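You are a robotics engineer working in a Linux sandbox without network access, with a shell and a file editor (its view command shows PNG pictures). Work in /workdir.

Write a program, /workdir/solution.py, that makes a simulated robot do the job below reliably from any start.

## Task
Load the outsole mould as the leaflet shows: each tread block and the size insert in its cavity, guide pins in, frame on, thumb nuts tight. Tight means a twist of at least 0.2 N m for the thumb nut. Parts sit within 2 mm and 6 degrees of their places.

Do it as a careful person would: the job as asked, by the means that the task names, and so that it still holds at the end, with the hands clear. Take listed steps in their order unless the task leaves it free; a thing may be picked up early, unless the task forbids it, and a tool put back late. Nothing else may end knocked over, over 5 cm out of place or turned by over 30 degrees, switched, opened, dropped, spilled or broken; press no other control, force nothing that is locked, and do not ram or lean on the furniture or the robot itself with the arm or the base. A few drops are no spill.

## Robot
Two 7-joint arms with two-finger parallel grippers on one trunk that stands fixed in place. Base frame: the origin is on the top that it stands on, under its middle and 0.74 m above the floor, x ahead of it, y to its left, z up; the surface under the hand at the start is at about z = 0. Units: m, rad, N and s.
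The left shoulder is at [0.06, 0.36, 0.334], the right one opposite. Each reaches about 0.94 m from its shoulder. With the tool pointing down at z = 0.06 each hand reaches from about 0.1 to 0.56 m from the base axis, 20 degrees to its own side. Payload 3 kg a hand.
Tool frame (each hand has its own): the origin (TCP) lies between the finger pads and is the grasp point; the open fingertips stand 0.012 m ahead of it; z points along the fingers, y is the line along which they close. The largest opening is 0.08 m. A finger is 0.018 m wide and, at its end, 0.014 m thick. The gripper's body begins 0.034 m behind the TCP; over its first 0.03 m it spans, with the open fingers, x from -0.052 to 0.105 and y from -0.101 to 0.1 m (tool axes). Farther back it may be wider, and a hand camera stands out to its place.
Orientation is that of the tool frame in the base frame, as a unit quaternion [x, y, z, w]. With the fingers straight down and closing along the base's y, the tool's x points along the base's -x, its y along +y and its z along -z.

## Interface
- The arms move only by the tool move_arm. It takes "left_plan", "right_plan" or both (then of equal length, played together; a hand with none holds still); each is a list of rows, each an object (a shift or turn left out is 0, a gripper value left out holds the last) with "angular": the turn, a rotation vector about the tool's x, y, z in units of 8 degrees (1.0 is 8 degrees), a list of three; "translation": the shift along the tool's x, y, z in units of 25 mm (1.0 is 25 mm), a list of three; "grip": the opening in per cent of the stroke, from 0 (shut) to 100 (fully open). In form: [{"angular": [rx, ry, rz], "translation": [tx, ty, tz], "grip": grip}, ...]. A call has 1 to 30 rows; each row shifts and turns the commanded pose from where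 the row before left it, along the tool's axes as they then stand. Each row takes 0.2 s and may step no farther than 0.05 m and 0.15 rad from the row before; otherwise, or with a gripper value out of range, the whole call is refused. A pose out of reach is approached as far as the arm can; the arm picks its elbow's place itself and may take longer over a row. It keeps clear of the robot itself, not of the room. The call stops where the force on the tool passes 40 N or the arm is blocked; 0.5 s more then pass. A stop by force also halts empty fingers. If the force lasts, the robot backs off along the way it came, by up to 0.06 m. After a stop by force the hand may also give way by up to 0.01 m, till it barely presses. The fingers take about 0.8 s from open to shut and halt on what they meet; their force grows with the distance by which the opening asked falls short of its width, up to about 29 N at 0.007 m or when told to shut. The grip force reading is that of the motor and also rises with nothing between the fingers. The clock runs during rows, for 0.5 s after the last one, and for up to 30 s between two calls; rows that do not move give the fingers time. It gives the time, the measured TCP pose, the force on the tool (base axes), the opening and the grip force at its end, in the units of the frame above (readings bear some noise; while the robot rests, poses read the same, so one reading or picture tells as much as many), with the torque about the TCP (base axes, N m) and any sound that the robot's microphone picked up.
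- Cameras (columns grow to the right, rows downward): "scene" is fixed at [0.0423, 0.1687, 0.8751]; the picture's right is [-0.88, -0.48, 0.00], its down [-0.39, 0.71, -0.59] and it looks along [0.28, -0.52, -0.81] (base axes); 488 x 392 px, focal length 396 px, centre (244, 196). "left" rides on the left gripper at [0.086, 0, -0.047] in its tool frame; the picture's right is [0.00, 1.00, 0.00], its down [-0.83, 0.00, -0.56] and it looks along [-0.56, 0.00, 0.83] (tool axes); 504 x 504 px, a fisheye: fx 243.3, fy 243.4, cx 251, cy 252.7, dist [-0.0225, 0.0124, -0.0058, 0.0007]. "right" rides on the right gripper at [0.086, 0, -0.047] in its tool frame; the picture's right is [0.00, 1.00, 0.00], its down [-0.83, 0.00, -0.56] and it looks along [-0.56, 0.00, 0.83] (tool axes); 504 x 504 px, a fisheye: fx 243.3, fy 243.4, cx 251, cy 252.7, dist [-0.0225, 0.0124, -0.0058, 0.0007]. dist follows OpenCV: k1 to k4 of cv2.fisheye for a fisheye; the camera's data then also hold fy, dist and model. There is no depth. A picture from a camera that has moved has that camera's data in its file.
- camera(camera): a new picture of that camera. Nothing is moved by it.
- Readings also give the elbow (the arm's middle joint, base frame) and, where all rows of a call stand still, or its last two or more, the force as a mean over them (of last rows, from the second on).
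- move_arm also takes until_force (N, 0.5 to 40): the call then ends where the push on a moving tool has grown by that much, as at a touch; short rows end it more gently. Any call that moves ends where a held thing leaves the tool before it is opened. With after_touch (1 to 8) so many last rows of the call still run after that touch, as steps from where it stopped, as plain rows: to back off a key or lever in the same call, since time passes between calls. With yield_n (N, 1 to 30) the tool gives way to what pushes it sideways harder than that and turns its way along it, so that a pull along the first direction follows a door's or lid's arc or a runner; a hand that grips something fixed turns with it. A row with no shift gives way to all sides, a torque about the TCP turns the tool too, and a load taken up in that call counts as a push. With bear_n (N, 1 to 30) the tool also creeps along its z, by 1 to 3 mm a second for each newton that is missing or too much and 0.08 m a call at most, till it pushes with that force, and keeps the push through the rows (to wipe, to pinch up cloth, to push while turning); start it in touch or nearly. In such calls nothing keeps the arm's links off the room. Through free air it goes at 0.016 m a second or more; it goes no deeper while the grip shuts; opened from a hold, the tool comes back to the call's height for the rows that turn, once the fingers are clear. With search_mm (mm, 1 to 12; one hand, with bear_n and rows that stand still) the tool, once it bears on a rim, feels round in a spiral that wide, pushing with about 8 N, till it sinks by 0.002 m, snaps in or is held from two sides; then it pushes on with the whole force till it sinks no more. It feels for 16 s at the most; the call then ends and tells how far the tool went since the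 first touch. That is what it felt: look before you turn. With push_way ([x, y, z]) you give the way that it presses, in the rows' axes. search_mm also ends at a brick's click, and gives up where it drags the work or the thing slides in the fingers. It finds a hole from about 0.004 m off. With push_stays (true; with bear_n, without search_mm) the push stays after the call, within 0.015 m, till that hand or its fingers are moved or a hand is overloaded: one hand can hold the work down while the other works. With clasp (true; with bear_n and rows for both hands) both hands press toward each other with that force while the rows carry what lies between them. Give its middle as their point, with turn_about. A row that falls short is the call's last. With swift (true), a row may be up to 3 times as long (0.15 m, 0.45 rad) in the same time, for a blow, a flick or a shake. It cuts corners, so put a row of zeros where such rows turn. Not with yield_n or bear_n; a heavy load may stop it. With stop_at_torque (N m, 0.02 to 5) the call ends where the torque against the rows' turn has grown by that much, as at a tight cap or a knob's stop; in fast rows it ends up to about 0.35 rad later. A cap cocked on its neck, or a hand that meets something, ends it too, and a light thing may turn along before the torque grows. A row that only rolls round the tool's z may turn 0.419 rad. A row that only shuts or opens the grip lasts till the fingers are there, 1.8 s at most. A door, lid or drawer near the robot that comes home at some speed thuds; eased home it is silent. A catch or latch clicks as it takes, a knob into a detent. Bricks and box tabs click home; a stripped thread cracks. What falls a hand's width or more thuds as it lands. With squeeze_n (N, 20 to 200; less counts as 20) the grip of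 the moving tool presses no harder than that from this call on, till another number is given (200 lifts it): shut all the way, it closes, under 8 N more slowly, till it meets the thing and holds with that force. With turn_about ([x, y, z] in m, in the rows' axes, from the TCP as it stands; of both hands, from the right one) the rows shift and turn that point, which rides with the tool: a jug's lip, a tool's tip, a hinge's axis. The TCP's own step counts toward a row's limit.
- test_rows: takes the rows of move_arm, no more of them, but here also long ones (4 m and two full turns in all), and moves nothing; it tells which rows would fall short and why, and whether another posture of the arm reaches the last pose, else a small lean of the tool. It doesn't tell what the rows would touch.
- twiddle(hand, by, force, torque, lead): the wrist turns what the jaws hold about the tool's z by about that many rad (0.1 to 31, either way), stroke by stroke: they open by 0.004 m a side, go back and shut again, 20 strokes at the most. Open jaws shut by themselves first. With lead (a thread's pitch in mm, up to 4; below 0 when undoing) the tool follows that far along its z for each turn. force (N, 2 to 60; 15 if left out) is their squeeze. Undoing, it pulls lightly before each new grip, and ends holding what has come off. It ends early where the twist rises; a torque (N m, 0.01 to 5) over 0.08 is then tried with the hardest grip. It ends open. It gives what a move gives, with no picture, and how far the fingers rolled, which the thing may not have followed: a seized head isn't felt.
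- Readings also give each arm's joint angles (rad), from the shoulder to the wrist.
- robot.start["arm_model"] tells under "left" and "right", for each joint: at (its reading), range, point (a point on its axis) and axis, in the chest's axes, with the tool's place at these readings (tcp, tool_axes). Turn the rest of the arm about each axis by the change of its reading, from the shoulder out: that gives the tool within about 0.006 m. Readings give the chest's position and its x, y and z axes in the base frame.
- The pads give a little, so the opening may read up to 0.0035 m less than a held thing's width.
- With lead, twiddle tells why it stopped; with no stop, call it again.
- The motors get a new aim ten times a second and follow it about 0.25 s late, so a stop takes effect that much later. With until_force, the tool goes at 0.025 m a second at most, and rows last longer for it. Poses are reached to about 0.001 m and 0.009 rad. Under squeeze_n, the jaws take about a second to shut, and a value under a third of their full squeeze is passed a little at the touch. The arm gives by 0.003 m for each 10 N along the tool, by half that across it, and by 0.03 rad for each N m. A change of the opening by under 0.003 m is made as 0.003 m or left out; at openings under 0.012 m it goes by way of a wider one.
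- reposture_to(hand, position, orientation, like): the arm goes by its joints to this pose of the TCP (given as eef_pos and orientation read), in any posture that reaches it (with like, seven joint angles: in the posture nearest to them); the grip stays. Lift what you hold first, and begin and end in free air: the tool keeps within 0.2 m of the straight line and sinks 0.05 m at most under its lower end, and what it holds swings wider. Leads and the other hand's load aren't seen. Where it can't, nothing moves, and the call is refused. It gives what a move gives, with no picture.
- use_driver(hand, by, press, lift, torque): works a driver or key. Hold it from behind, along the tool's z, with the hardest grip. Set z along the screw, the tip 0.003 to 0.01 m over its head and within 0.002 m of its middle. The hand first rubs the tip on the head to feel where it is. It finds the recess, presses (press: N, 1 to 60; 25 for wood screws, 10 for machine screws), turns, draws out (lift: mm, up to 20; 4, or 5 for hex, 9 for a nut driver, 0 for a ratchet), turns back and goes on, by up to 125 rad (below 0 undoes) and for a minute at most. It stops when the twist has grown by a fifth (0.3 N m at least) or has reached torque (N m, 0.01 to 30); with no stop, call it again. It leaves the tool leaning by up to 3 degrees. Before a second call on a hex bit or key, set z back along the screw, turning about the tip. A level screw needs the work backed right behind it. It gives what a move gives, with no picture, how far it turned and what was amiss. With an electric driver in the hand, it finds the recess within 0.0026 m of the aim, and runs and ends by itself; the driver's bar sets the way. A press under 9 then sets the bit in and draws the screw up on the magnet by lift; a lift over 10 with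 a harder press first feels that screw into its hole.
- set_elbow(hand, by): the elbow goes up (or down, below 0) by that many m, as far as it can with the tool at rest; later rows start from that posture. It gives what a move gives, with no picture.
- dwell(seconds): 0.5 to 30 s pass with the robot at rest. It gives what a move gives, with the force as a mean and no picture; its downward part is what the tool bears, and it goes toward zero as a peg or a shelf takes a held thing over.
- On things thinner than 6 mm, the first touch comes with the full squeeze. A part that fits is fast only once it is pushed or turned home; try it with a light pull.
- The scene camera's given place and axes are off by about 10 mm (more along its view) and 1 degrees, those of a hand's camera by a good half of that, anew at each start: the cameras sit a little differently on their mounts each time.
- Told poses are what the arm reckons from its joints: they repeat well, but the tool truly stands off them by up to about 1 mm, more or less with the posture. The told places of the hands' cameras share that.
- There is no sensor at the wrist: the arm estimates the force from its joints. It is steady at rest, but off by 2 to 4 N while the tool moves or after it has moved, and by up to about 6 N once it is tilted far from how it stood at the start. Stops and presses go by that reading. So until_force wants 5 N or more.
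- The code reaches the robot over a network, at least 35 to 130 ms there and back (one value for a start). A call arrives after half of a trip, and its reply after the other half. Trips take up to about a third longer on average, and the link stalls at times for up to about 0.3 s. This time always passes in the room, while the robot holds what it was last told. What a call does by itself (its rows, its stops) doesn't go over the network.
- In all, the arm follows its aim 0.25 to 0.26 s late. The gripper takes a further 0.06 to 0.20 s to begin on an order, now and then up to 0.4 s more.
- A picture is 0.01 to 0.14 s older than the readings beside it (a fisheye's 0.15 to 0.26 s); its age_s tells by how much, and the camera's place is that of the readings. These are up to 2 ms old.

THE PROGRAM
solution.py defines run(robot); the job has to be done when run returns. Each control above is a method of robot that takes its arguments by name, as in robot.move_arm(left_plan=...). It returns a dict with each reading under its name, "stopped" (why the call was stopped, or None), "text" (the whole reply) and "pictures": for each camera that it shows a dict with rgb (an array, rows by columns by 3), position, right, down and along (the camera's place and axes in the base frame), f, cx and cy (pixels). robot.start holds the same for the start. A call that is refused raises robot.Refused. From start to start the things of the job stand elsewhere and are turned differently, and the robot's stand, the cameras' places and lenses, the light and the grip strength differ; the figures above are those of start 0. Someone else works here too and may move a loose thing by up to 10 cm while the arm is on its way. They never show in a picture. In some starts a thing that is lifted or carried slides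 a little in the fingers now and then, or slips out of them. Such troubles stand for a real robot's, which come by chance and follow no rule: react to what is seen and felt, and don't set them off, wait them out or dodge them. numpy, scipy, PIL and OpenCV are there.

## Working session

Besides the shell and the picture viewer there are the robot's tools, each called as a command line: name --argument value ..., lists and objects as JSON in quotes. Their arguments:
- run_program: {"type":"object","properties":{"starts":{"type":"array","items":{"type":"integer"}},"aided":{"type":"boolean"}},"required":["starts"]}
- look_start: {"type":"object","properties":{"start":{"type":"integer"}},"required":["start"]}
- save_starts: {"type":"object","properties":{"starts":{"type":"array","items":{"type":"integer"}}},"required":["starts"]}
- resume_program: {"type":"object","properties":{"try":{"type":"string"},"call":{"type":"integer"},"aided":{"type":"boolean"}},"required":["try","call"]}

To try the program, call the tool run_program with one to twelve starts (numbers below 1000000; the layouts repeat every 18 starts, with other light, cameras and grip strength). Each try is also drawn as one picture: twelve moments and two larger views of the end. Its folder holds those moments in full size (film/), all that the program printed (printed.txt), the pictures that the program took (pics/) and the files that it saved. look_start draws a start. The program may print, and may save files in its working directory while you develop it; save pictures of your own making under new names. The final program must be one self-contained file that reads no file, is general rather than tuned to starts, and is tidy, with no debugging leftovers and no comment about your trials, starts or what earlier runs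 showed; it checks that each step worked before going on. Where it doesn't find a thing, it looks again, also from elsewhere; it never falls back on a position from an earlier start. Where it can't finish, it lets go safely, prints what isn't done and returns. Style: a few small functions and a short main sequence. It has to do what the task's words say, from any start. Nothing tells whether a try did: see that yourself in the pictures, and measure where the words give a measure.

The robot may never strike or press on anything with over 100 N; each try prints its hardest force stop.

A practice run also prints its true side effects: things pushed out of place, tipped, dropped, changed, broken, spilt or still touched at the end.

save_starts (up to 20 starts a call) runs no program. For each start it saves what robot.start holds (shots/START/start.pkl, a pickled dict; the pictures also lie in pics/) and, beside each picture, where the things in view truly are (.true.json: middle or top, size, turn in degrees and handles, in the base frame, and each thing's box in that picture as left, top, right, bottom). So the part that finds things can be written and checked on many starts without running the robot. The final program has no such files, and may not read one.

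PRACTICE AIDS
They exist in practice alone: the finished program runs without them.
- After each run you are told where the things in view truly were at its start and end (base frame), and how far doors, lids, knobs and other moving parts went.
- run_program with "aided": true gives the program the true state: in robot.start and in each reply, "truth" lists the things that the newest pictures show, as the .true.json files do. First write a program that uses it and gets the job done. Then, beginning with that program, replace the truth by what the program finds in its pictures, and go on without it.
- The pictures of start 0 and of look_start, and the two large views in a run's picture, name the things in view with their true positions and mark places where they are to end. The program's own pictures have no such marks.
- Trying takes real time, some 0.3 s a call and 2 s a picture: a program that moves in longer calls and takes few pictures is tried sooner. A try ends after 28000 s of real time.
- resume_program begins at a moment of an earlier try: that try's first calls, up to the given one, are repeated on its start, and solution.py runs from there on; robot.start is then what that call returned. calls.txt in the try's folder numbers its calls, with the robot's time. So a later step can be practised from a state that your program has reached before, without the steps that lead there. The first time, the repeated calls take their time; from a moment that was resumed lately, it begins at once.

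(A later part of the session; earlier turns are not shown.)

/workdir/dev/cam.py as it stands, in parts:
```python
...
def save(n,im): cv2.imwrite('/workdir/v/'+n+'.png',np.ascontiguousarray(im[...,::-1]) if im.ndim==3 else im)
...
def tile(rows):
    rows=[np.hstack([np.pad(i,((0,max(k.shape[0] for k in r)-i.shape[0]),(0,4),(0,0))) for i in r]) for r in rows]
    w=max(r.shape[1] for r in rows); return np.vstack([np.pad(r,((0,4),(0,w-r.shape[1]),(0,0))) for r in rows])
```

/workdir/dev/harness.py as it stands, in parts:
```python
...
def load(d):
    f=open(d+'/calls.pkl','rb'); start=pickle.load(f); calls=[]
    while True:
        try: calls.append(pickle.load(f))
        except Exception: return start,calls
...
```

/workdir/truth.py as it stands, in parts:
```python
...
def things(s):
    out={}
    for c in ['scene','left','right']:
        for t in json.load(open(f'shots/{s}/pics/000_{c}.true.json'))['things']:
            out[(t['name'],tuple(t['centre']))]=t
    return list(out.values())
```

```bash
cd /workdir && cat src/d_arms.py src/e_cell.py src/z_main.py
```

```text
# ---------------------------------------------------------------- arms

def beads(a, b, radius, count):
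    return [np.append(p, radius) for p in np.linspace(a, b, count)]


HAND_BALLS = np.array(
    beads([-0.01, -0.091, -0.045], [-0.01, 0.091, -0.045], 0.011, 13)
    + beads([0.01, -0.091, -0.045], [0.01, 0.091, -0.045], 0.011, 13)
    + beads([0, -0.08, -0.065], [0, 0.08, -0.065], 0.023, 7) + beads([0, -0.08, -0.092], [0, 0.08, -0.092], 0.023, 7)
    + [[-0.041, y, z, 0.013] for y in (-0.009, 0.009) for z in (-0.055, -0.078)]
    + [[0.092, 0, -0.06, 0.024], [0.055, 0, -0.085, 0.012], [0, 0, -0.125, 0.045], [0, 0, -0.16, 0.046]])


def finger_balls(gap):
    tips = [[x, s * (gap / 2 + y), z, 0.004] for s in (-1, 1) for x in (-0.005, 0.005) for y in (0.004, 0.01)
            for z in (0.008, 0)]
    return np.array(tips + [[0, s * (gap / 2 + 0.014), -0.02, 0.012] for s in (-1, 1)])


def hand_screen(gap):
    """The hand's body and fingers as they block its camera's sight."""
    fingers = [(oblong(0.022, width, (0, s * (gap / 2 + width / 2 - 0.001))), low, high) for s in (-1, 1)
               for width, low, high in ((0.018, -0.012, 0.0135), (0.03, -0.04, -0.006))]
    return Solid(fingers + [(oblong(0.05, 0.21), -0.12, -0.031)], spacing=1)


def solve_turn(axis, v, a, value, branch):
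    """The turn of v about an axis that makes its product with a equal a value, and whether there is one."""
    along = dot(v, axis) * dot(a, axis)
    cos, sin = dot(a, v) - along, dot(a, np.cross(axis, v))
    ratio = (value - along) / np.hypot(cos, sin)
    return np.arctan2(sin, cos) + branch * np.arccos(ratio.clip(-1, 1)), abs(ratio) <= 1


def angle_about(axis, v, w):
    return np.arctan2(dot(axis, np.cross(v, w)), dot(v, w) - dot(v, axis) * dot(w, axis))


class Chain:
    """An arm's kinematics and its bulk as balls."""

    def __init__(self, model, chest):
        self.at = np.array(model["at"])
        self.low, self.high = np.array(model["range"]).T
        self.point = apply(chest, np.array(model["point"]))
        self.axis = unit(np.array(model["axis"]) @ chest[:3, :3].T)
        self.tool = chest @ pose(Rotation.from_matrix(np.transpose(model["tool_axes"])).as_matrix(), model["tcp"])
        self.foot = self.point[0] * [1, 1, 0]
        self.side = np.sign(self.foot[1])
        links = self.link_balls()
        self.balls = np.vstack(links)
        self.link = np.concatenate([[i] * len(balls) for i, balls in enumerate(links)])

    def link_balls(self):
        foot, (shoulder, bend, elbow, wrist) = self.foot, self.point[[1, 2, 3, 5]]
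        a2, a4, a6 = -self.side * self.axis[[1, 3, 5]]
        upper, fore = unit(bend - shoulder), self.axis[4] * np.sign(self.axis[4] @ (wrist - elbow))
        neck, top = apply(self.tool, np.array([[0, 0, -0.207], [0, 0, -0.247]]))
        return [[[*foot + 0.03 * Z, 0.078], [*foot + 0.09 * Z, 0.066], [*foot + 0.03 * Z - 0.08 * X, 0.085]],
                beads(foot + 0.15 * Z, foot + 0.21 * Z, 0.058, 2)
                + beads(shoulder - 0.04 * a2 - 0.06 * Z, shoulder - 0.072 * a2, 0.058, 2),
                beads(shoulder + 0.072 * a2, shoulder + 0.04 * a2 + 0.06 * upper, 0.058, 2)
                + beads(shoulder, shoulder + 0.19 * upper, 0.058, 4),
                beads(shoulder + 0.25 * upper, elbow + 0.055 * a4, 0.058, 2),
                beads(elbow - 0.055 * a4, wrist - 0.31 * fore, 0.058, 2),
                beads(wrist - 0.26 * fore, wrist - 0.21 * fore, 0.056, 2) + [[*wrist + 0.07 * a6, 0.055]]
                + beads(wrist - 0.15 * fore + 0.05 * a6, wrist - 0.06 * fore + 0.08 * a6, 0.04, 3),
                beads(wrist, neck, 0.05, 3) + [[*top, 0.045]],
                np.column_stack([apply(self.tool, HAND_BALLS[:, :3]), HAND_BALLS[:, 3]])]

    def joint(self, i, by):
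        R = spin(self.axis[i], by)
        return pose(R, self.point[i] - R @ self.point[i])

    def frames(self, q):
        q = np.atleast_2d(q)
        T = [np.tile(np.eye(4), (len(q), 1, 1))]
        for i in range(7):
            T.append(T[-1] @ self.joint(i, q[:, i] - self.at[i]))
        return np.stack(T, 1)

    def forward(self, q):
        return self.frames(q)[:, 7] @ self.tool

    def centres(self, q):
        T = self.frames(q)[:, self.link]
        return rotated(T[..., :3, :3], self.balls[:, :3]) + T[..., :3, 3]

    def postures(self, T, count=110):
        """Joint angles that put the tool at T, one for each setting of the last joint and each branch."""
        last, wrist_branch, shoulder_branch = (g.ravel() for g in np.meshgrid(
            np.linspace(self.low[6], self.high[6], count), [-1, 1], [-1, 1]))
        a, (shoulder, elbow, wrist) = self.axis, self.point[[1, 3, 5]]
        d = np.zeros((7, len(last)))
        d[6] = last - self.at[6]
        G = T @ inv(self.tool) @ self.joint(6, -d[6])
        R, upper, fore = G[:, :3, :3], shoulder - elbow, wrist - elbow
        v = rotated(R.transpose(0, 2, 1), shoulder - R @ wrist - G[:, :3, 3])
        d[3], spans = solve_turn(a[3], fore, upper, (upper @ upper + fore @ fore - dot(v, v)) / 2, -1)
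        w = spin(a[3], -d[3]) @ upper - fore
        d[5], bends = solve_turn(a[5], v, a[4], w @ a[4], wrist_branch)
        d[4] = angle_about(a[4], rotated(spin(a[5], d[5]), v), w)
        R = R @ (spin(a[3], d[3]) @ spin(a[4], d[4]) @ spin(a[5], d[5])).transpose(0, 2, 1)
        d[1], _ = solve_turn(a[1], a[2], a[0], R @ a[2] @ a[0], shoulder_branch)
        d[0] = angle_about(a[0], spin(a[1], d[1]) @ a[2], R @ a[2])
        d[2] = angle_about(a[2], a[1], (spin(a[0], d[0]) @ spin(a[1], d[1])).transpose(0, 2, 1) @ R @ a[1])
        q = self.low + (d.T + self.at - self.low) % (2 * np.pi)
        return q[spans & bends & (self.spare(q) > 0.03) & (q[:, 3] > 0.6)]

    def spare(self, q):
        return np.minimum(q - self.low, self.high - q).min(-1)

    def strain(self, q):
        """How awkward postures are."""
        return 0.15 * (q[:, 2] ** 2 + q[:, 4] ** 2) + 0.03 / self.spare(q) + 0.1 / (q[:, 3] - 0.5)


def ball_gap(centres, radii, others, other_radii):
    return (np.linalg.norm(centres[:, :, None] - others[:, None], axis=-1) - radii[:, None] - other_radii).min((1, 2))


def box_gap(centres, radii, boxes):
    """The least distance of each set of balls from the boxes (pose, half sizes)."""
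    back, half = inv(np.array([T for T, _ in boxes])), np.array([h for _, h in boxes])
    local = (centres @ back[:, :3].reshape(-1, 4)[:, :3].T).reshape(*centres.shape[:2], -1, 3) + back[:, :3, 3]
    out = abs(local) - half
    return (np.linalg.norm(out.clip(0), axis=-1) + out.max(-1).clip(None, 0) - radii[:, None]).min((1, 2))


def rows_between(start, end, step=0.04, least=1):
    """Rows that take the tool straight from one pose to another."""
    six = as_six(inv(start) @ end)
    count = int(np.ceil(max(np.linalg.norm(six[:3]) / step, np.linalg.norm(six[3:]) / 0.12, least)))
    return [{"angular": (six[3:] / count / np.radians(8)).tolist(),
             "translation": (six[:3] / count @ spin(six[3:], i / count) / 0.025).tolist()} for i in range(count)]


class Arm:
    """One arm with its gripper and camera."""

    def __init__(self, cell, name):
        start = cell.robot.start
        self.cell, self.name = cell, name
        self.chain = Chain(start["arm_model"][name], pose(np.transpose(start["chest axes"]), start["chest position"]))
        self.aim = self.tool
        self.mount = np.eye(4)
        self.lens = inv(self.chain.tool) @ View(start["pictures"][name]).told
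        self.load = np.zeros((0, 4))

    def reading(self, key):
        return np.array(self.cell.readings[f"{self.name}_{key}"])

    @property
    def tool(self):
        return pose(Rotation.from_quat(self.reading("orientation")).as_matrix(), self.reading("eef_pos"))

    @property
    def joints(self):
        return self.reading("joint angles")

    @property
    def gap(self):
        return float(self.reading("finger_gap"))

    @property
    def other(self):
        return next(arm for arm in self.cell.arms if arm is not self)

    def look(self):
        picture = self.cell.robot.camera(camera=self.name)["pictures"][self.name]
        view = View(picture, self.mount)
        view.tool = view.told @ inv(self.lens)
        view.screens = [(hand_screen(self.gap), view.tool)]
        return view

    def move(self, *targets, step=0.04, rest=0, **options):
        """Go straight through the poses; tells whether something stopped the tool."""
        rows = [row for a, b in zip((self.aim, *targets), targets) for row in rows_between(a, b, step)] + [{}] * rest
        self.aim = targets[-1]
        for i in range(0, len(rows), 30):
            if self.cell.call("move_arm", **{f"{self.name}_plan": rows[i:i + 30]}, **options)["stopped"]:
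                self.aim = self.tool
                return True
        return False

    def grip(self, gap, **options):
        rows = [{"grip": float(np.clip(gap / 0.08 * 100, 0, 100))}]
        self.cell.call("move_arm", **{f"{self.name}_plan": rows}, **options)
        return self.gap

    def body_gap(self, q, beside):
        """How far postures keep from the robot's own body and from the other arm in the posture `beside`."""
        chain, twin = self.chain, self.other.chain
        centres, radii = chain.centres(q), chain.balls[:, 3]
        near, far, big = chain.link <= 2, chain.link >= 5, radii > 0.02
        own = ball_gap(centres[:, far], radii[far], centres[:, near], radii[near])
        both = ball_gap(centres[:, big], radii[big], twin.centres(beside)[:, big], radii[big])
        return np.minimum.reduce([own, both - 0.005, box_gap(centres[:, ~near], radii[~near], MAST)]) - BODY_MARGIN

    def room_gap(self, q, boxes):
        outer = self.chain.link >= 3
        return box_gap(self.chain.centres(q)[:, outer], self.chain.balls[outer, 3], boxes)

    def posture_for(self, poses, beside=None):
        """The cost and the joint angles at the first pose of the best way to reach the poses in turn."""
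        beside = self.other.rest if beside is None else beside
        boxes, first, cost = self.cell.boxes(), None, 0
        for T in poses:
            q = self.chain.postures(T)
            if not len(q):
                return np.inf, None
            gap = np.minimum(self.body_gap(q, beside), self.room_gap(q, boxes) - 0.003)
            here = np.where(gap > 0, self.chain.strain(q) + 0.004 / (gap.clip(0) + 0.002), np.inf)
            if first is None:
                first, now = q, q
            else:
                jump = abs(now[:, None] - q).max(-1)
                nearest = jump.argmin(1)
                here, now = np.where(jump.min(1) < 0.6, here[nearest] + jump.min(1), np.inf), q[nearest]
            cost = cost + here
        best = np.argmin(cost + 0.03 * abs(first - self.joints).sum(1))
        return cost[best] / len(poses), first[best]

    def leeway(self, q, boxes):
        """For each posture the gaps to the robot, from the arm to the room, and from fingers and load to the room."""
        small, T = np.vstack([finger_balls(self.gap), self.load]), self.chain.forward(q)
        centres = rotated(T[:, None, :3, :3], small[:, :3]) + T[:, None, :3, 3]
        return np.column_stack([self.body_gap(q, self.other.joints), self.room_gap(q, boxes),
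                                box_gap(centres, small[:, 3], boxes)])

    def passable(self, a, b, boxes):
        q = np.linspace(a, b, int(abs(b - a).max() / 0.04) + 3)
        tcp = self.chain.forward(q)[:, :3, 3]
        stray = np.linalg.norm(tcp - np.linspace(tcp[0], tcp[-1], len(q)), axis=1).max()
        if stray > 0.17 or tcp[:, 2].min() < min(tcp[0, 2], tcp[-1, 2]) - 0.035:
            return False
        gaps = self.leeway(q, boxes)
        share = np.linspace(0, 1, len(q))[:, None]
        run = 0.04 * abs(b - a).max()
        wanted = np.minimum(np.minimum(gaps[0] + run * share, gaps[-1] + run * (1 - share)) - 0.003, [0.0, 0.025, 0.02])
        return bool((gaps >= wanted).all())

    def route(self, goal, spread):
        """Postures to pass through on the way to a goal posture, or None."""
        start, boxes = self.joints, self.cell.boxes()
        if spread < 0.5 and self.passable(start, goal, boxes):
            return [goal]
        rng, nodes = self.cell.rng, [self.rest]
        for share, rise in itertools.product((0, 0.3, 0.5, 0.7, 1), (0.07, 0.14, 0.24)):
            between = start + share * (goal - start)
            q = self.chain.postures(shift(z=rise) @ self.chain.forward(between)[0])
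            nodes += list(q[np.argsort(abs(q - between).sum(1))[:1]])
        nodes = np.array(nodes)
        nodes = np.vstack([nodes, nodes[rng.integers(len(nodes), size=120)] + rng.normal(0, spread, (120, 7))])
        nodes = nodes[(self.chain.spare(nodes) > 0.06) & (self.leeway(nodes, boxes) > [0.01, 0.035, 0.035]).all(1)]
        nodes = np.vstack([start, goal, nodes])
        length = np.linalg.norm((nodes[:, None] - nodes) * [1, 1, 0.8, 0.8, 0.5, 0.5, 0.3], axis=-1) + 0.6
        length[0, 1] = np.inf
        checked = set()
        while len(checked) < 400:
            before = dijkstra(length, indices=0, return_predecessors=True)[1]
            if before[1] < 0:
                break
            way = [1]
            while way[0]:
                way.insert(0, before[way[0]])
            for i, j in zip(way, way[1:]):
                if (i, j) not in checked and not self.passable(nodes[i], nodes[j], boxes):
                    length[i, j] = np.inf
                checked.add((i, j))
            if np.isfinite(length[way[:-1], way[1:]]).all():
                return list(nodes[way[1:]])
        return None

    def travel(self, goal):
        """Go by the joints to a posture, clear of everything known."""
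        for spread in (0.3, 0.4, 0.6, 0.8):
            if abs(self.joints - goal).max() < 0.02:
                return
            way = self.route(goal, spread)
            if way and all(self.swing(q) for q in way):
                return
        raise Trouble(f"the {self.name} arm finds no way")

    def swing(self, q):
        T = self.chain.forward(q)[0]
        try:
            reply = self.cell.call("reposture_to", hand=self.name, position=T[:3, 3].tolist(), like=q.tolist(),
                                   orientation=Rotation.from_matrix(T[:3, :3]).as_quat().tolist())
        except self.cell.robot.Refused:
            return False
        arrived = not reply["stopped"] and apart(self.tool, T)[0] < 0.004
        self.aim = T if arrived else self.tool
        return arrived

    @property
    def rest(self):
        """A posture that is out of the other arm's way and above all things."""
        q = self.chain.postures(pose(p=self.chain.foot) @ turn(Z, self.chain.side * 35) @ shift(0.36, 0, 0.36) @ DOWN)
        return q[self.chain.strain(q).argmin()]


# ---------------------------------------------------------------- the workplace as the robot knows it

class Cell:
    """The robot, its latest readings and where things were last seen."""

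    def __init__(self, robot):
        self.robot, self.readings = robot, dict(robot.start)
        self.rng = np.random.default_rng(0)
        self.arms = [Arm(self, name) for name in ("left", "right")]
        self.active = self.arms[1]
        self.mould = None

    def call(self, control, **arguments):
        reply = getattr(self.robot, control)(**arguments)
        self.readings.update(reply)
        return reply

    def boxes(self):
        if self.mould is None:
            return [(shift(z=-0.3), (2, 2, 0.5)), (shift(1.0, 0, 0), (0.42, 2, 0.27))]
        M = self.mould
        return [TABLE, (M @ shift(0, 0, 0.02), (0.155, 0.07, 0.025)),
                (M @ shift(0, 0.257, 0) @ turn(X, -26.8) @ shift(0, 0.065, 0.15), (0.24, 0.065, 0.15)),
                (M @ shift(0.65, 0.2, 0), (0.245, 0.4, 0.17)), (M @ shift(-0.65, 0.2, 0), (0.26, 0.4, 0.12)),
                (M @ shift(0, 0.22, 0), (0.31, 0.02, 0.05)), (M @ shift(0, 1, 0), (2, 0.53, 2))]

    def use(self, arm):
        """Make room for an arm by sending the other to its rest."""
        if abs(arm.other.joints - arm.other.rest).max() > 0.3:
            arm.other.travel(arm.other.rest)
        self.active = arm

    def peek(self, point, distance, arms=None, yaws=range(0, 360, 30), tilts=(19, 0, 35)):
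        """Take a picture of a point from the handiest pose at that distance."""
        options = []
        for arm, yaw, tilt in itertools.product(arms or self.arms, yaws, tilts):
            T = turn(Z, yaw) @ turn(Y, tilt) @ DOWN
            sight = apply(turn(Y, -19), Z)
            T[:3, 3] = point - T[:3, :3] @ (arm.lens[:3, 3] + distance * sight)
            cost, q = arm.posture_for([T])
            if np.isfinite(cost) and arm.leeway(q, self.boxes())[0, 2] > 0.02:
                cost += 0.1 * abs(q - arm.joints).sum() + 0.01 * abs(tilt - tilts[0]) + (arm is not self.active)
                options.append((cost, arm, q))
        if not options:
            return None
        _, arm, q = min(options, key=lambda option: option[0])
        self.use(arm)
        arm.travel(q)
        return arm.look()


def rectify(view, frame, half, cell_size):
    """The picture laid on the plane z = 0 of a frame (rows along y), and which of it shows."""
    xs, ys = (np.arange(-h, h + 1e-9, cell_size) for h in half)
    grid = apply(frame, np.stack([*np.meshgrid(xs, ys), np.zeros((len(ys), len(xs)))], -1))
    return view.sample(view.rgb, view.project(grid)), view.shows(grid), grid


def spot_mould(view, yaws):
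    """The mould's pose in one picture, by the pattern of its dark cavities, and how well it fits."""
    size = 3 * MM
    flat, seen, grid = rectify(view, shift(view.eye[0], view.eye[1], PLATE_TOP), (0.5, 0.5), size)
    tone = np.log(flat.mean(-1).clip(0) + 12)
    tone = cv2.GaussianBlur(np.where(seen, tone - np.median(tone[seen]), 0), (0, 0), 1)
    places = []
    for yaw in yaws:
        pattern = np.zeros((121, 121), np.float32)
        for outline, value in [(PLATE, 1)] + [(np.array(c[2]) * MM, -1) for c in CAVITIES.values()]:
            corners = outline @ turn(Z, yaw)[:2, :2].T / size + 60
            cv2.fillPoly(pattern, [np.round(corners * 16).astype(np.int32)], value, shift=4)
        plate = abs(pattern)
        match, mean, square = (cv2.matchTemplate(t, k / plate.sum(), cv2.TM_CCORR) for t, k in (
            (tone, pattern - plate * pattern.sum() / plate.sum()), (tone, plate), (tone ** 2, plate)))
        match /= np.sqrt((square - mean ** 2).clip(0) + 0.02)
        row, column = np.unravel_index(match.argmax(), match.shape)
        places.append((match.max(), shift(*grid[row + 60, column + 60, :2]) @ turn(Z, yaw)))
    T = max(places, key=lambda place: place[0])[1]
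    sight = (view.eye - T[:3, 3]) / view.eye[2]
    fits = [fit(MOULD, shift(*sight * rise) @ T, [view], (8, 8, 8, 1, 1, 2), (5, 4, 3, 2, 1.5))
            for rise in np.array([0, -5, 5, -10, 10, -15, 15]) * MM]
    return max(fits, key=lambda f: f[1])


def level(T, z=0.0):
    return shift(T[0, 3], T[1, 3], z) @ turn(Z, heading(T))


def find_mould(cell):
    for arm in cell.arms:
        arm.move(shift(-0.06, 0, max(0.36 - arm.aim[2, 3], 0)) @ arm.aim)
    for y in (-0.2, 0.2, -0.45, 0.0, 0.45):
        view = cell.peek(np.array([0.28, y, 0]), 0.4)
        T, share = spot_mould(view, range(0, 360, 4)) if view else (None, 0)
        if share > 0.5:
            cell.mould = level(T)
            return
    raise Trouble("the mould is not to be seen")


def calibrate(cell, arm):
    """Work out how the arm's camera truly sits, from pictures of the mould taken from several sides."""
    corners = np.pad(oblong(0.2, 0.1), ((0, 0), (0, 1)), constant_values=PLATE_TOP)
    seen, x = [], np.zeros(9)

    def mould(x):
        return cell.mould @ nudge([x[6], x[7], 0, 0, 0, x[8]])

    def misses(x):
        return np.concatenate([(apply(told @ nudge(x[:6]), local) - apply(mould(x), corners)).ravel()
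                               for told, local in seen] + [0.03 * x])

    for yaw, distance in ((0, 0.24), (90, 0.19), (180, 0.19), (-90, 0.19)):
        points = (apply(cell.mould, np.array([-u * arm.chain.side, 0, PLATE_TOP])) for u in (0.02, 0.1))
        view = next(filter(None, (cell.peek(p, distance, [arm], (yaw, yaw - 30, yaw + 30)) for p in points)), None)
        T, share = spot_mould(view, heading(cell.mould) + np.array([-2, 0, 2])) if view else (None, 0)
        print('   view', yaw, round(share, 2))  #DBG
        if share > 0.5:
            seen.append((view.told, apply(inv(view.pose) @ T, corners)))
            x = least_squares(misses, x, x_scale=0.01).x
            arm.mount = nudge(x[:6])
    if len(seen) < 2:
        raise Trouble(f"the {arm.name} camera does not see the mould")
    print(arm.name, len(seen), 'mount', (x * 1000).round(1), 'rms', (misses(x).std() * 1000).round(2))  #DBG
    cell.mould = mould(x)
    print('mould', cell.mould[:2, 3] * 1000, heading(cell.mould))  #DBG


LOOKOUTS = [(-0.29, 0.28), (-0.27, -0.05), (0, -0.13), (0, 0.14), (0.29, 0.28), (0.27, -0.05)]


def run(robot):
    cell = Cell(robot)
    find_mould(cell)
    views = []
    for arm in cell.arms[::-1]:
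        calibrate(cell, arm)
    for u, v in LOOKOUTS:
        views.append(cell.peek(apply(cell.mould, np.array([u, v, 0])), 0.28))
    import pickle
    pickle.dump(dict(views=views, mould=cell.mould, mounts=[a.mount for a in cell.arms]), open('survey.pkl', 'wb'))
```

```bash
cd /workdir && cat dev/harness.py dev/cam.py dev/fake.py dev/fitm.py truth.py
```

```text
import pickle,time,shutil,traceback,sys
import numpy as np
class Rec:
    def __init__(s,robot):
        s._r=robot; s.start=robot.start; s.Refused=robot.Refused; s._f=open('calls.pkl','wb'); pickle.dump(robot.start,s._f); s.n=0; s.real=0; s.truth=robot.start.get('truth'); s.clock=0
    def __getattr__(s,name):
        def f(**kw):
            t=time.time(); s.n+=1
            try: o=getattr(s._r,name)(**kw)
            except s.Refused as e:
                pickle.dump((name,kw,str(e)),s._f); print('   REFUSED',s.n,name,e); raise
            finally: s.real+=time.time()-t
            pickle.dump((name,kw,dict(o)),s._f); s._f.flush()
            if 'truth' in o: s.truth=o['truth']
            s.clock=o.get('clock',s.clock)
            return o
        return f
def run(robot):
    shutil.copy('/workdir/dev/main.py','main_used.py')
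    import main
    np.set_printoptions(precision=2,suppress=True,linewidth=200)
    r=Rec(robot); t=time.time(); main.REC=r
    out=sys.stdout; sys.stdout=open('log.txt','w',buffering=1)
    try: main.run(r)
    except Exception: traceback.print_exc(file=sys.stdout)
    finally:
        sys.stdout.close(); sys.stdout=out
        print(''.join(open('log.txt').readlines()[-2:])[-300:],'real %.0f s, in calls %.0f s'%(time.time()-t,r.real))
class Refused(Exception): pass
class Done(BaseException): pass
def load(d):
    f=open(d+'/calls.pkl','rb'); start=pickle.load(f); calls=[]
    while True:
        try: calls.append(pickle.load(f))
        except Exception: return start,calls
class Replay:
    Refused=Refused
    def __init__(s,d,upto=10**9): s.start,s.calls=load(d); s.n=0; s.upto=upto; s.truth=s.start.get('truth'); s.clock=0
    def __getattr__(s,name):
        def f(**kw):
            if s.n>=min(len(s.calls),s.upto): raise Done()
            nm,k,o=s.calls[s.n]; s.n+=1
            if nm!=name: print('replay diverged at',s.n,nm,name); raise Done()
            if isinstance(o,str): raise Refused(o)
            s.truth=o.get('truth',s.truth); s.clock=o.get('clock',s.clock); return o
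        return f
import numpy as np, cv2
def cam_R(P): 
    M=np.column_stack([P['right'],P['down'],P['along']]); u,_,vt=np.linalg.svd(M); return u@vt
def project(P,X):
    c=(np.asarray(X)-P['position'])@cam_R(P)
    if 'dist' not in P:
        return np.stack([P['cx']+P['f']*c[...,0]/c[...,2],P['cy']+P['f']*c[...,1]/c[...,2]],-1)
    r=np.hypot(c[...,0],c[...,1])+1e-12; th=np.arctan2(r,c[...,2]); k=P['dist']; t2=th*th
    d=th*(1+t2*(k[0]+t2*(k[1]+t2*(k[2]+t2*k[3]))))/r
    return np.stack([P['cx']+P['f']*d*c[...,0],P['cy']+P['fy']*d*c[...,1]],-1)
def warp(P,o,u,v,w,h,res):
    j,i=np.meshgrid(np.arange(w),np.arange(h))
    X=np.asarray(o)+j[...,None]*res*np.asarray(u)+i[...,None]*res*np.asarray(v)
    m=project(P,X).astype(np.float32)
    return cv2.remap(P['rgb'],m[...,0],m[...,1],cv2.INTER_CUBIC)
def save(n,im): cv2.imwrite('/workdir/v/'+n+'.png',np.ascontiguousarray(im[...,::-1]) if im.ndim==3 else im)
def gridwarp(P,o,u,v,ur,vr,res,step=0.02,gain=1.0):
    """plane picture; u to the right, v up; labels in mm"""
    w=int((ur[1]-ur[0])/res); h=int((vr[1]-vr[0])/res); u=np.array(u,float); v=np.array(v,float)
    im=warp(P,np.array(o)+u*ur[0]+v*vr[1],u,-v,w,h,res)
    im=np.clip(255*(im/255.)**(1/gain),0,255).astype(np.uint8).copy(); ov=im.copy()
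    for a in np.arange(np.ceil(ur[0]/step),ur[1]/step)*step:
        j=int(round((a-ur[0])/res)); cv2.line(ov,(j,0),(j,h),(255,0,255) if abs(a)<1e-9 else (0,255,255),1); cv2.putText(im,'%d'%round(a*1000),(j+2,12),0,0.4,(255,0,0),1); cv2.putText(ov,'%d'%round(a*1000),(j+2,12),0,0.4,(255,0,0),1)
    for a in np.arange(np.ceil(vr[0]/step),vr[1]/step)*step:
        i=int(round((vr[1]-a)/res)); cv2.line(ov,(0,i),(w,i),(255,0,255) if abs(a)<1e-9 else (0,255,255),1); cv2.putText(im,'%d'%round(a*1000),(2,i-2),0,0.4,(255,0,0),1); cv2.putText(ov,'%d'%round(a*1000),(2,i-2),0,0.4,(255,0,0),1)
    return cv2.addWeighted(im,0.7,ov,0.3,0)
def tile(rows):
    rows=[np.hstack([np.pad(i,((0,max(k.shape[0] for k in r)-i.shape[0]),(0,4),(0,0))) for i in r]) for r in rows]
    w=max(r.shape[1] for r in rows); return np.vstack([np.pad(r,((0,4),(0,w-r.shape[1]),(0,0))) for r in rows])
import pickle,numpy as np,main
from scipy.spatial.transform import Rotation
class Fake:
    class Refused(Exception): pass
    def __init__(s,n): s.start=pickle.load(open(f'/workdir/shots/{n}/start.pkl','rb')); s.log=[]
    def reposture_to(s,hand,position,orientation,like):
        s.log.append((hand,np.round(like,2))); return {'stopped':None,hand+'_eef_pos':position,hand+'_orientation':orientation,hand+'_joint angles':like}
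    def camera(s,camera): return s.start
    def move_arm(s,**k): return {'stopped':None}
import sys; sys.path.insert(0,'/workdir/dev')
from cam import *; import pickle
from scipy.spatial.transform import Rotation as Rot
from scipy.optimize import least_squares
from scipy.ndimage import map_coordinates
PX={'H1':[(187,421),(208,343),(275,294),(357,288),(331,438)],'H2':[(373,289),(528,311),(497,412),(348,438)],
'H3':[(187,437),(331,454),(360,579),(273,571),(207,517)],'H4':[(348,454),(497,430),(516,579),(376,579)],
'INS':[(558,373),(628,373),(654,399),(654,524),(557,523)],'M1':[(696,311),(848,264),(876,406),(718,448)],
'M2':[(863,261),(933,237),(1048,239),(1009,448),(892,407)],'M3':[(717,465),(877,423),(846,636),(683,599)],
'M4':[(892,423),(1007,466),(1029,630),(932,648),(861,638)],'T1':[(1063,241),(1166,270),(1177,425),(1025,449)],
'T2':[(1024,466),(1178,441),(1187,575),(1045,627)],'T3':[(1183,280),(1283,345),(1305,430),(1272,518),(1203,568)]}
POLY={k:(np.array(v[::-1])-[755.5,437.5])*[0.00025,-0.00025] for k,v in PX.items()}
def moved(P,d):
    Q=dict(P); R=cam_R(P); R2=R@Rot.from_rotvec(d[3:6]).as_matrix()
    Q['position']=P['position']+R@d[:3]; Q['right'],Q['down'],Q['along']=R2.T; return Q
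def place(q,uv,z):
    c,s=np.cos(q[2]),np.sin(q[2]); return np.column_stack([q[0]+c*uv[:,0]-s*uv[:,1],q[1]+s*uv[:,0]+c*uv[:,1],np.zeros(len(uv))+z])
def grey(P): return P['rgb'].astype(float).mean(2)
def detect(g,p,n,r):
    s=np.arange(-r-1,r+1.01,0.25); pts=p[:,None]+s[None,:,None]*n[:,None]
    v=map_coordinates(g,[pts[...,1],pts[...,0]],order=3,mode='nearest')
    d=v[:,4:]-v[:,:-4]; s=s[2:-2]; k=np.clip(d.argmax(1),1,len(s)-2); i=np.arange(len(p))
    a,b,c=d[i,k-1],d[i,k],d[i,k+1]; off=s[k]+0.25*np.clip(0.5*(a-c)/(a-2*b+c-1e-9),-1,1)
    return off,b
if __name__=='__main__':
    L=[l['pic'] for l in pickle.load(open('runs/004_start3/log.pkl','rb'))[:11]]+[l['pic'] for l in pickle.load(open('runs/003_start3/log.pkl','rb'))[8:14]]
    G=[grey(P) for P in L]
    V=np.vstack(list(POLY.values())); idx=[]; o=0
    for k,p in POLY.items():
        for i in range(len(p)):
            l=np.linalg.norm(p[i]-p[(i+1)%len(p)])
            for t in np.linspace(0.0015/l,1-0.0015/l,int(l/0.002)): idx.append((o+i,o+(i+1)%len(p),t))
        o+=len(p)
    idx=np.array(idx); A,Bb,T=idx[:,0].astype(int),idx[:,1].astype(int),idx[:,2:]
    H=np.array([[-0.1444,0.0576],[0.1444,-0.0576]]); ang=np.linspace(0,2*np.pi,24,endpoint=False); circ=np.column_stack([np.cos(ang),np.sin(ang)])
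    def pts(V,H,r):
        uv=V[A]*(1-T)+V[Bb]*T; e=V[Bb]-V[A]; n=np.column_stack([e[:,1],-e[:,0]]); n/=np.linalg.norm(n,axis=1)[:,None]
        return np.vstack([uv,H[0]+r*circ,H[1]+r*circ]),np.vstack([n,circ,circ])
    q0=np.array([0.35-437.5*0.00025,0.13-755.5*0.00025,-np.pi/2])
    # coarse: per picture shift by correlation of the dark mask
    N=len(L); x=np.concatenate([np.zeros(6),q0,[0.02,0,0.0055],V.ravel(),H.ravel(),np.zeros(6*N)]); nv=V.size
    def unpack(x): return x[:6],x[6:9],x[9],x[10],x[11],x[12:12+nv].reshape(-1,2),x[12+nv:16+nv].reshape(2,2),x[16+nv:].reshape(N,6)
    tpl=np.zeros((140,320),np.float32)
    for p in POLY.values(): cv2.fillPoly(tpl,[np.round((p*[1000,-1000]+[160,70])*16).astype(np.int32)],1,shift=4)
    obs=[]
    for P in L:
        im=warp(P,[q0[0]+0.095,q0[1]+0.185,0.02],[0,-1,0],[-1,0,0],370,190,0.001).mean(2).astype(np.float32)
        m=cv2.matchTemplate(-im,tpl,cv2.TM_CCOEFF_NORMED); i,j=np.unravel_index(m.argmax(),m.shape)
        c=np.array([q0[0]-(i-25)*0.001,q0[1]-(j-25)*0.001,q0[2]]); print(np.round((c-q0)*1000),round(m.max(),2),end='; ')
        uv=V[np.linalg.norm(place(c,V,0.02)-P['position'],axis=1)<0.22]
        obs.append((uv,project(P,place(c,uv,0.02))))
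    f=lambda y:np.concatenate([(project(moved(P,y[:6]),place(y[6:9],uv,0.02))-o).ravel() for P,(uv,o) in zip(L,obs)]+[y[3:6]*2000])
    x[:9]=least_squares(f,x[:9],loss='soft_l1').x; print('\n',x[:9])
    for it,r in enumerate((6,4,3,2,2,2)):
        d,q,z,bias,hr,V,H,E=unpack(x); uv,n=pts(V,H,hr); obs=[]
        for P,g,e in zip(L,G,E):
            Q=moved(moved(P,d),e); p=project(Q,place(q,uv,z)); t=project(Q,place(q,uv+1e-4*n[:,::-1]*[-1,1],z))-p
            m=np.column_stack([t[:,1],-t[:,0]]); m/=np.linalg.norm(m,axis=1)[:,None]
            m*=np.sign(((project(Q,place(q,uv+1e-4*n,z))-p)*m).sum(1))[:,None]
            off,st=detect(g,p,m,r); ok=(st>15)&(abs(off)<r)&(np.linalg.norm(p-252,axis=1)<235)&(p[:,1]<320)
            obs.append((ok,m[ok],(p+off[:,None]*m)[ok]))
        def res(x,split=False):
            d,q,z,bias,hr,V,H,E=unpack(x); X=place(q,pts(V,H,hr)[0],z)
            out=[((project(moved(moved(P,d),e),X[ok])-o)*m).sum(1)+bias for P,e,(ok,m,o) in zip(L,E,obs)]
            if split: return out
            return np.concatenate(out+[(E/[0.0005,0.0005,0.0005,0.002,0.002,0.002]).ravel()*0.3,H.sum(0)*1e5,[(H[0,1]/H[0,0]+0.4)*0+ (V[np.array([18,19,20,21,22])][0,0]-V[22,0])*0],(V.ravel()-np.vstack(list(POLY.values())).ravel())*20])
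        for _ in range(3):
            r0=res(x); J=np.column_stack([(res(x+1e-6*e)-r0)/1e-6 for e in np.eye(len(x))]); w=1/np.sqrt(1+(r0/max(0.3,r/6))**2)**(2 if it>1 else 1)
            w[sum(len(o[1]) for o in obs):]=1
            x=x-np.linalg.lstsq(J*w[:,None],r0*w,rcond=None)[0]
        print(it,np.round([np.median(abs(a))*1.48 for a in res(x,True)],2))
    d,q,z,bias,hr,V,H,E=unpack(x); np.set_printoptions(precision=2,suppress=True,linewidth=160)
    print('mount',d*1000,'q',q*1000,'z',z*1000,'bias',bias,'hole r',hr*1000,H*1000); print(E*1000)
    o=0; out={}
    for k,p in POLY.items(): out[k]=V[o:o+len(p)]; o+=len(p); print(k,(out[k]*1000).round(2).tolist(),np.ptp(out[k],axis=0)*1000)
    pickle.dump(dict(d=d,q=q,z=z,poly=out,H=H,E=E),open('dev/mould0.pkl','wb'))
import json,glob
def things(s):
    out={}
    for c in ['scene','left','right']:
        for t in json.load(open(f'shots/{s}/pics/000_{c}.true.json'))['things']:
            out[(t['name'],tuple(t['centre']))]=t
    return list(out.values())
```

```bash
cd /workdir && cat runs/007_start0/log.txt runs/007_start3/log.txt; ls runs/007_start3 runs/007_start3/pics | head -60; python -c "
from truth import things
for t in things(3): print(t)
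"
```

```text
   view 0 0.78
   view 90 0.79
   view 180 0.8
   view -90 0.78
right 4 mount [-0.2  4.5  0.8  1.7 -0.2  0.5 -4.8  3.5  2.4] rms 0.51
mould [ 244.91 -351.65] -89.54542792500794
   view 0 0.83
   view 90 0.79
   view 180 0
   view -90 0.78
left 3 mount [  0.9   5.6  -3.9   5.3  -3.3  23.8   1.8  -0.2 -19.3] rms 0.37
mould [ 244.72 -353.46] -90.64904583084088
   view 0 0.82
   view 90 0.82
   view 180 0.82
   view -90 0.85
right 4 mount [ 2.3  3.7 11.6  1.4 -2.2  7.6 -4.8  3.4 -6.3] rms 0.45
mould [246.06 -52.94] -91.40030899951574
   view 0 0.83
   view 90 0.8
   view 180 0.81
   view -90 0.79
left 4 mount [-1.5  2.4  3.5  6.5 -0.3  9.9 -0.7 -1.2 11.8] rms 0.48
mould [244.9  -52.19] -90.72135572832012
runs/007_start3:
calls.pkl
calls.txt
film
film.png
log.txt
main_used.py
pics
printed.txt
solution.py
survey.pkl

runs/007_start3/pics:
000_left.json
000_left.png
000_right.json
000_right.png
000_scene.json
000_scene.png
006_right.json
006_right.png
008_right.json
008_right.png
011_right.json
011_right.png
013_right.json
013_right.png
016_right.json
016_right.png
020_left.json
020_left.png
022_left.json
022_left.png
025_left.json
025_left.png
027_left.json
027_left.png
031_left.json
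031_left.png
033_left.json
033_left.png
036_left.json
036_left.png
038_left.json
038_left.png
041_left.json
041_left.png
044_left.json
044_left.png
{'name': 'orange tread block', 'centre': [0.223, -0.336, 0.01], 'size': [0.028, 0.064, 0.02], 'yaw': 74.0, 'tilt': 0, 'foot_top_z': [0.0, 0.02], 'box': [208, -18, 231, -5]}
{'name': 'black tread block', 'centre': [0.382, -0.385, 0.01], 'size': [0.037, 0.042, 0.02], 'yaw': -30.0, 'tilt': 0, 'foot_top_z': [0.0, 0.02], 'box': [169, 56, 201, 90]}
{'name': 'grey tread block', 'centre': [0.038, -0.126, 0.01], 'size': [0.034, 0.047, 0.02], 'yaw': 64.0, 'tilt': 0, 'foot_top_z': [0.0, 0.02]}
{'name': 'grey tread block', 'centre': [0.583, -0.388, 0.01], 'size': [0.037, 0.05, 0.02], 'yaw': -84.0, 'tilt': 0, 'foot_top_z': [0.0, 0.02], 'box': [174, 182, 201, 214]}
{'name': 'black tread block', 'centre': [0.129, -0.128, 0.01], 'size': [0.041, 0.047, 0.02], 'yaw': -106.0, 'tilt': 0, 'foot_top_z': [0.0, 0.02]}
{'name': 'black tread block', 'centre': [0.383, 0.187, 0.01], 'size': [0.043, 0.048, 0.02], 'yaw': -22.0, 'tilt': 0, 'foot_top_z': [0.0, 0.02], 'box': [472, 110, 499, 151]}
{'name': 'orange tread block', 'centre': [0.531, 0.289, 0.01], 'size': [0.041, 0.042, 0.02], 'yaw': -13.0, 'tilt': 0, 'foot_top_z': [0.0, 0.02], 'box': [485, 190, 501, 211]}
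{'name': 'grey tread block', 'centre': [0.134, -0.239, 0.01], 'size': [0.039, 0.035, 0.02], 'yaw': 31.0, 'tilt': 0, 'foot_top_z': [0.0, 0.02]}
{'name': 'black tread block', 'centre': [0.118, 0.063, 0.01], 'size': [0.041, 0.034, 0.02], 'yaw': -108.0, 'tilt': 0, 'foot_top_z': [0.0, 0.02]}
{'name': 'black tread block', 'centre': [0.294, 0.158, 0.01], 'size': [0.041, 0.031, 0.02], 'yaw': 159.0, 'tilt': 0, 'foot_top_z': [0.0, 0.02], 'box': [467, 69, 491, 100]}
{'name': 'orange tread block', 'centre': [0.622, -0.305, 0.01], 'size': [0.039, 0.035, 0.02], 'yaw': -176.0, 'tilt': 0, 'foot_top_z': [0.0, 0.02], 'box': [230, 210, 251, 230]}
{'name': 'brass size insert', 'centre': [0.211, 0.184, 0.008], 'size': [0.022, 0.034, 0.016], 'yaw': 13.0, 'tilt': 0, 'foot_top_z': [0.0, 0.016]}
{'name': 'blue mould frame', 'centre': [0.413, -0.048, 0.016], 'size': [0.31, 0.14, 0.008], 'yaw': -91.0, 'tilt': 0, 'foot_top_z': [0.012, 0.02], 'box': [300, 43, 493, 181]}
{'name': 'guide pin', 'centre': [0.468, 0.242, 0.027], 'size': [0.01, 0.01, 0.045], 'yaw': 90.0, 'tilt': 0, 'foot_top_z': [0.004, 0.049], 'box': [493, 172, 506, 183]}
{'name': 'guide pin', 'centre': [0.468, -0.342, 0.027], 'size': [0.01, 0.01, 0.045], 'yaw': 90.0, 'tilt': 0, 'foot_top_z': [0.004, 0.049], 'box': [207, 122, 218, 132]}
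{'name': 'thumb nut', 'centre': [0.157, 0.205, 0.009], 'size': [0.027, 0.027, 0.018], 'yaw': 169.0, 'tilt': 0, 'foot_top_z': [0.0, 0.018]}
```

View /workdir/start0/pics/000_scene.png

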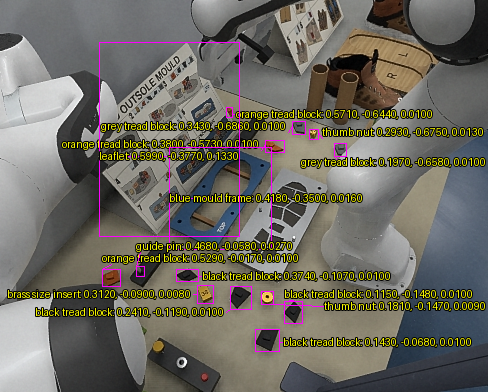

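```bash
cd /workdir && cat > dev/t1.py <<'E'
import sys; sys.path.insert(0,'/workdir/dev')
import pickle, main, numpy as np
from cam import *
for s in (0,3):
    S=pickle.load(open(f'runs/007_start{s}/survey.pkl','rb'))
    ims=[v.rgb.astype(np.uint8) for v in S['views'] if v]
    print([None if v is None else v.eye.round(2) for v in S['views']])
    save(f's{s}',tile([ims[:3],ims[3:]]))
E
python dev/t1.py
```

```text
[array([ 0.53, -0.06,  0.29]), array([ 0.2 , -0.08,  0.29]), array([ 0.2 , -0.35,  0.27]), array([ 0.39, -0.36,  0.28]), array([ 0.52, -0.65,  0.28]), array([ 0.19, -0.63,  0.28])]
[array([0.53, 0.24, 0.28]), array([0.28, 0.22, 0.27]), array([ 0.12, -0.05,  0.28]), array([ 0.39, -0.05,  0.28]), array([ 0.52, -0.34,  0.28]), array([ 0.26, -0.28,  0.27])]
```

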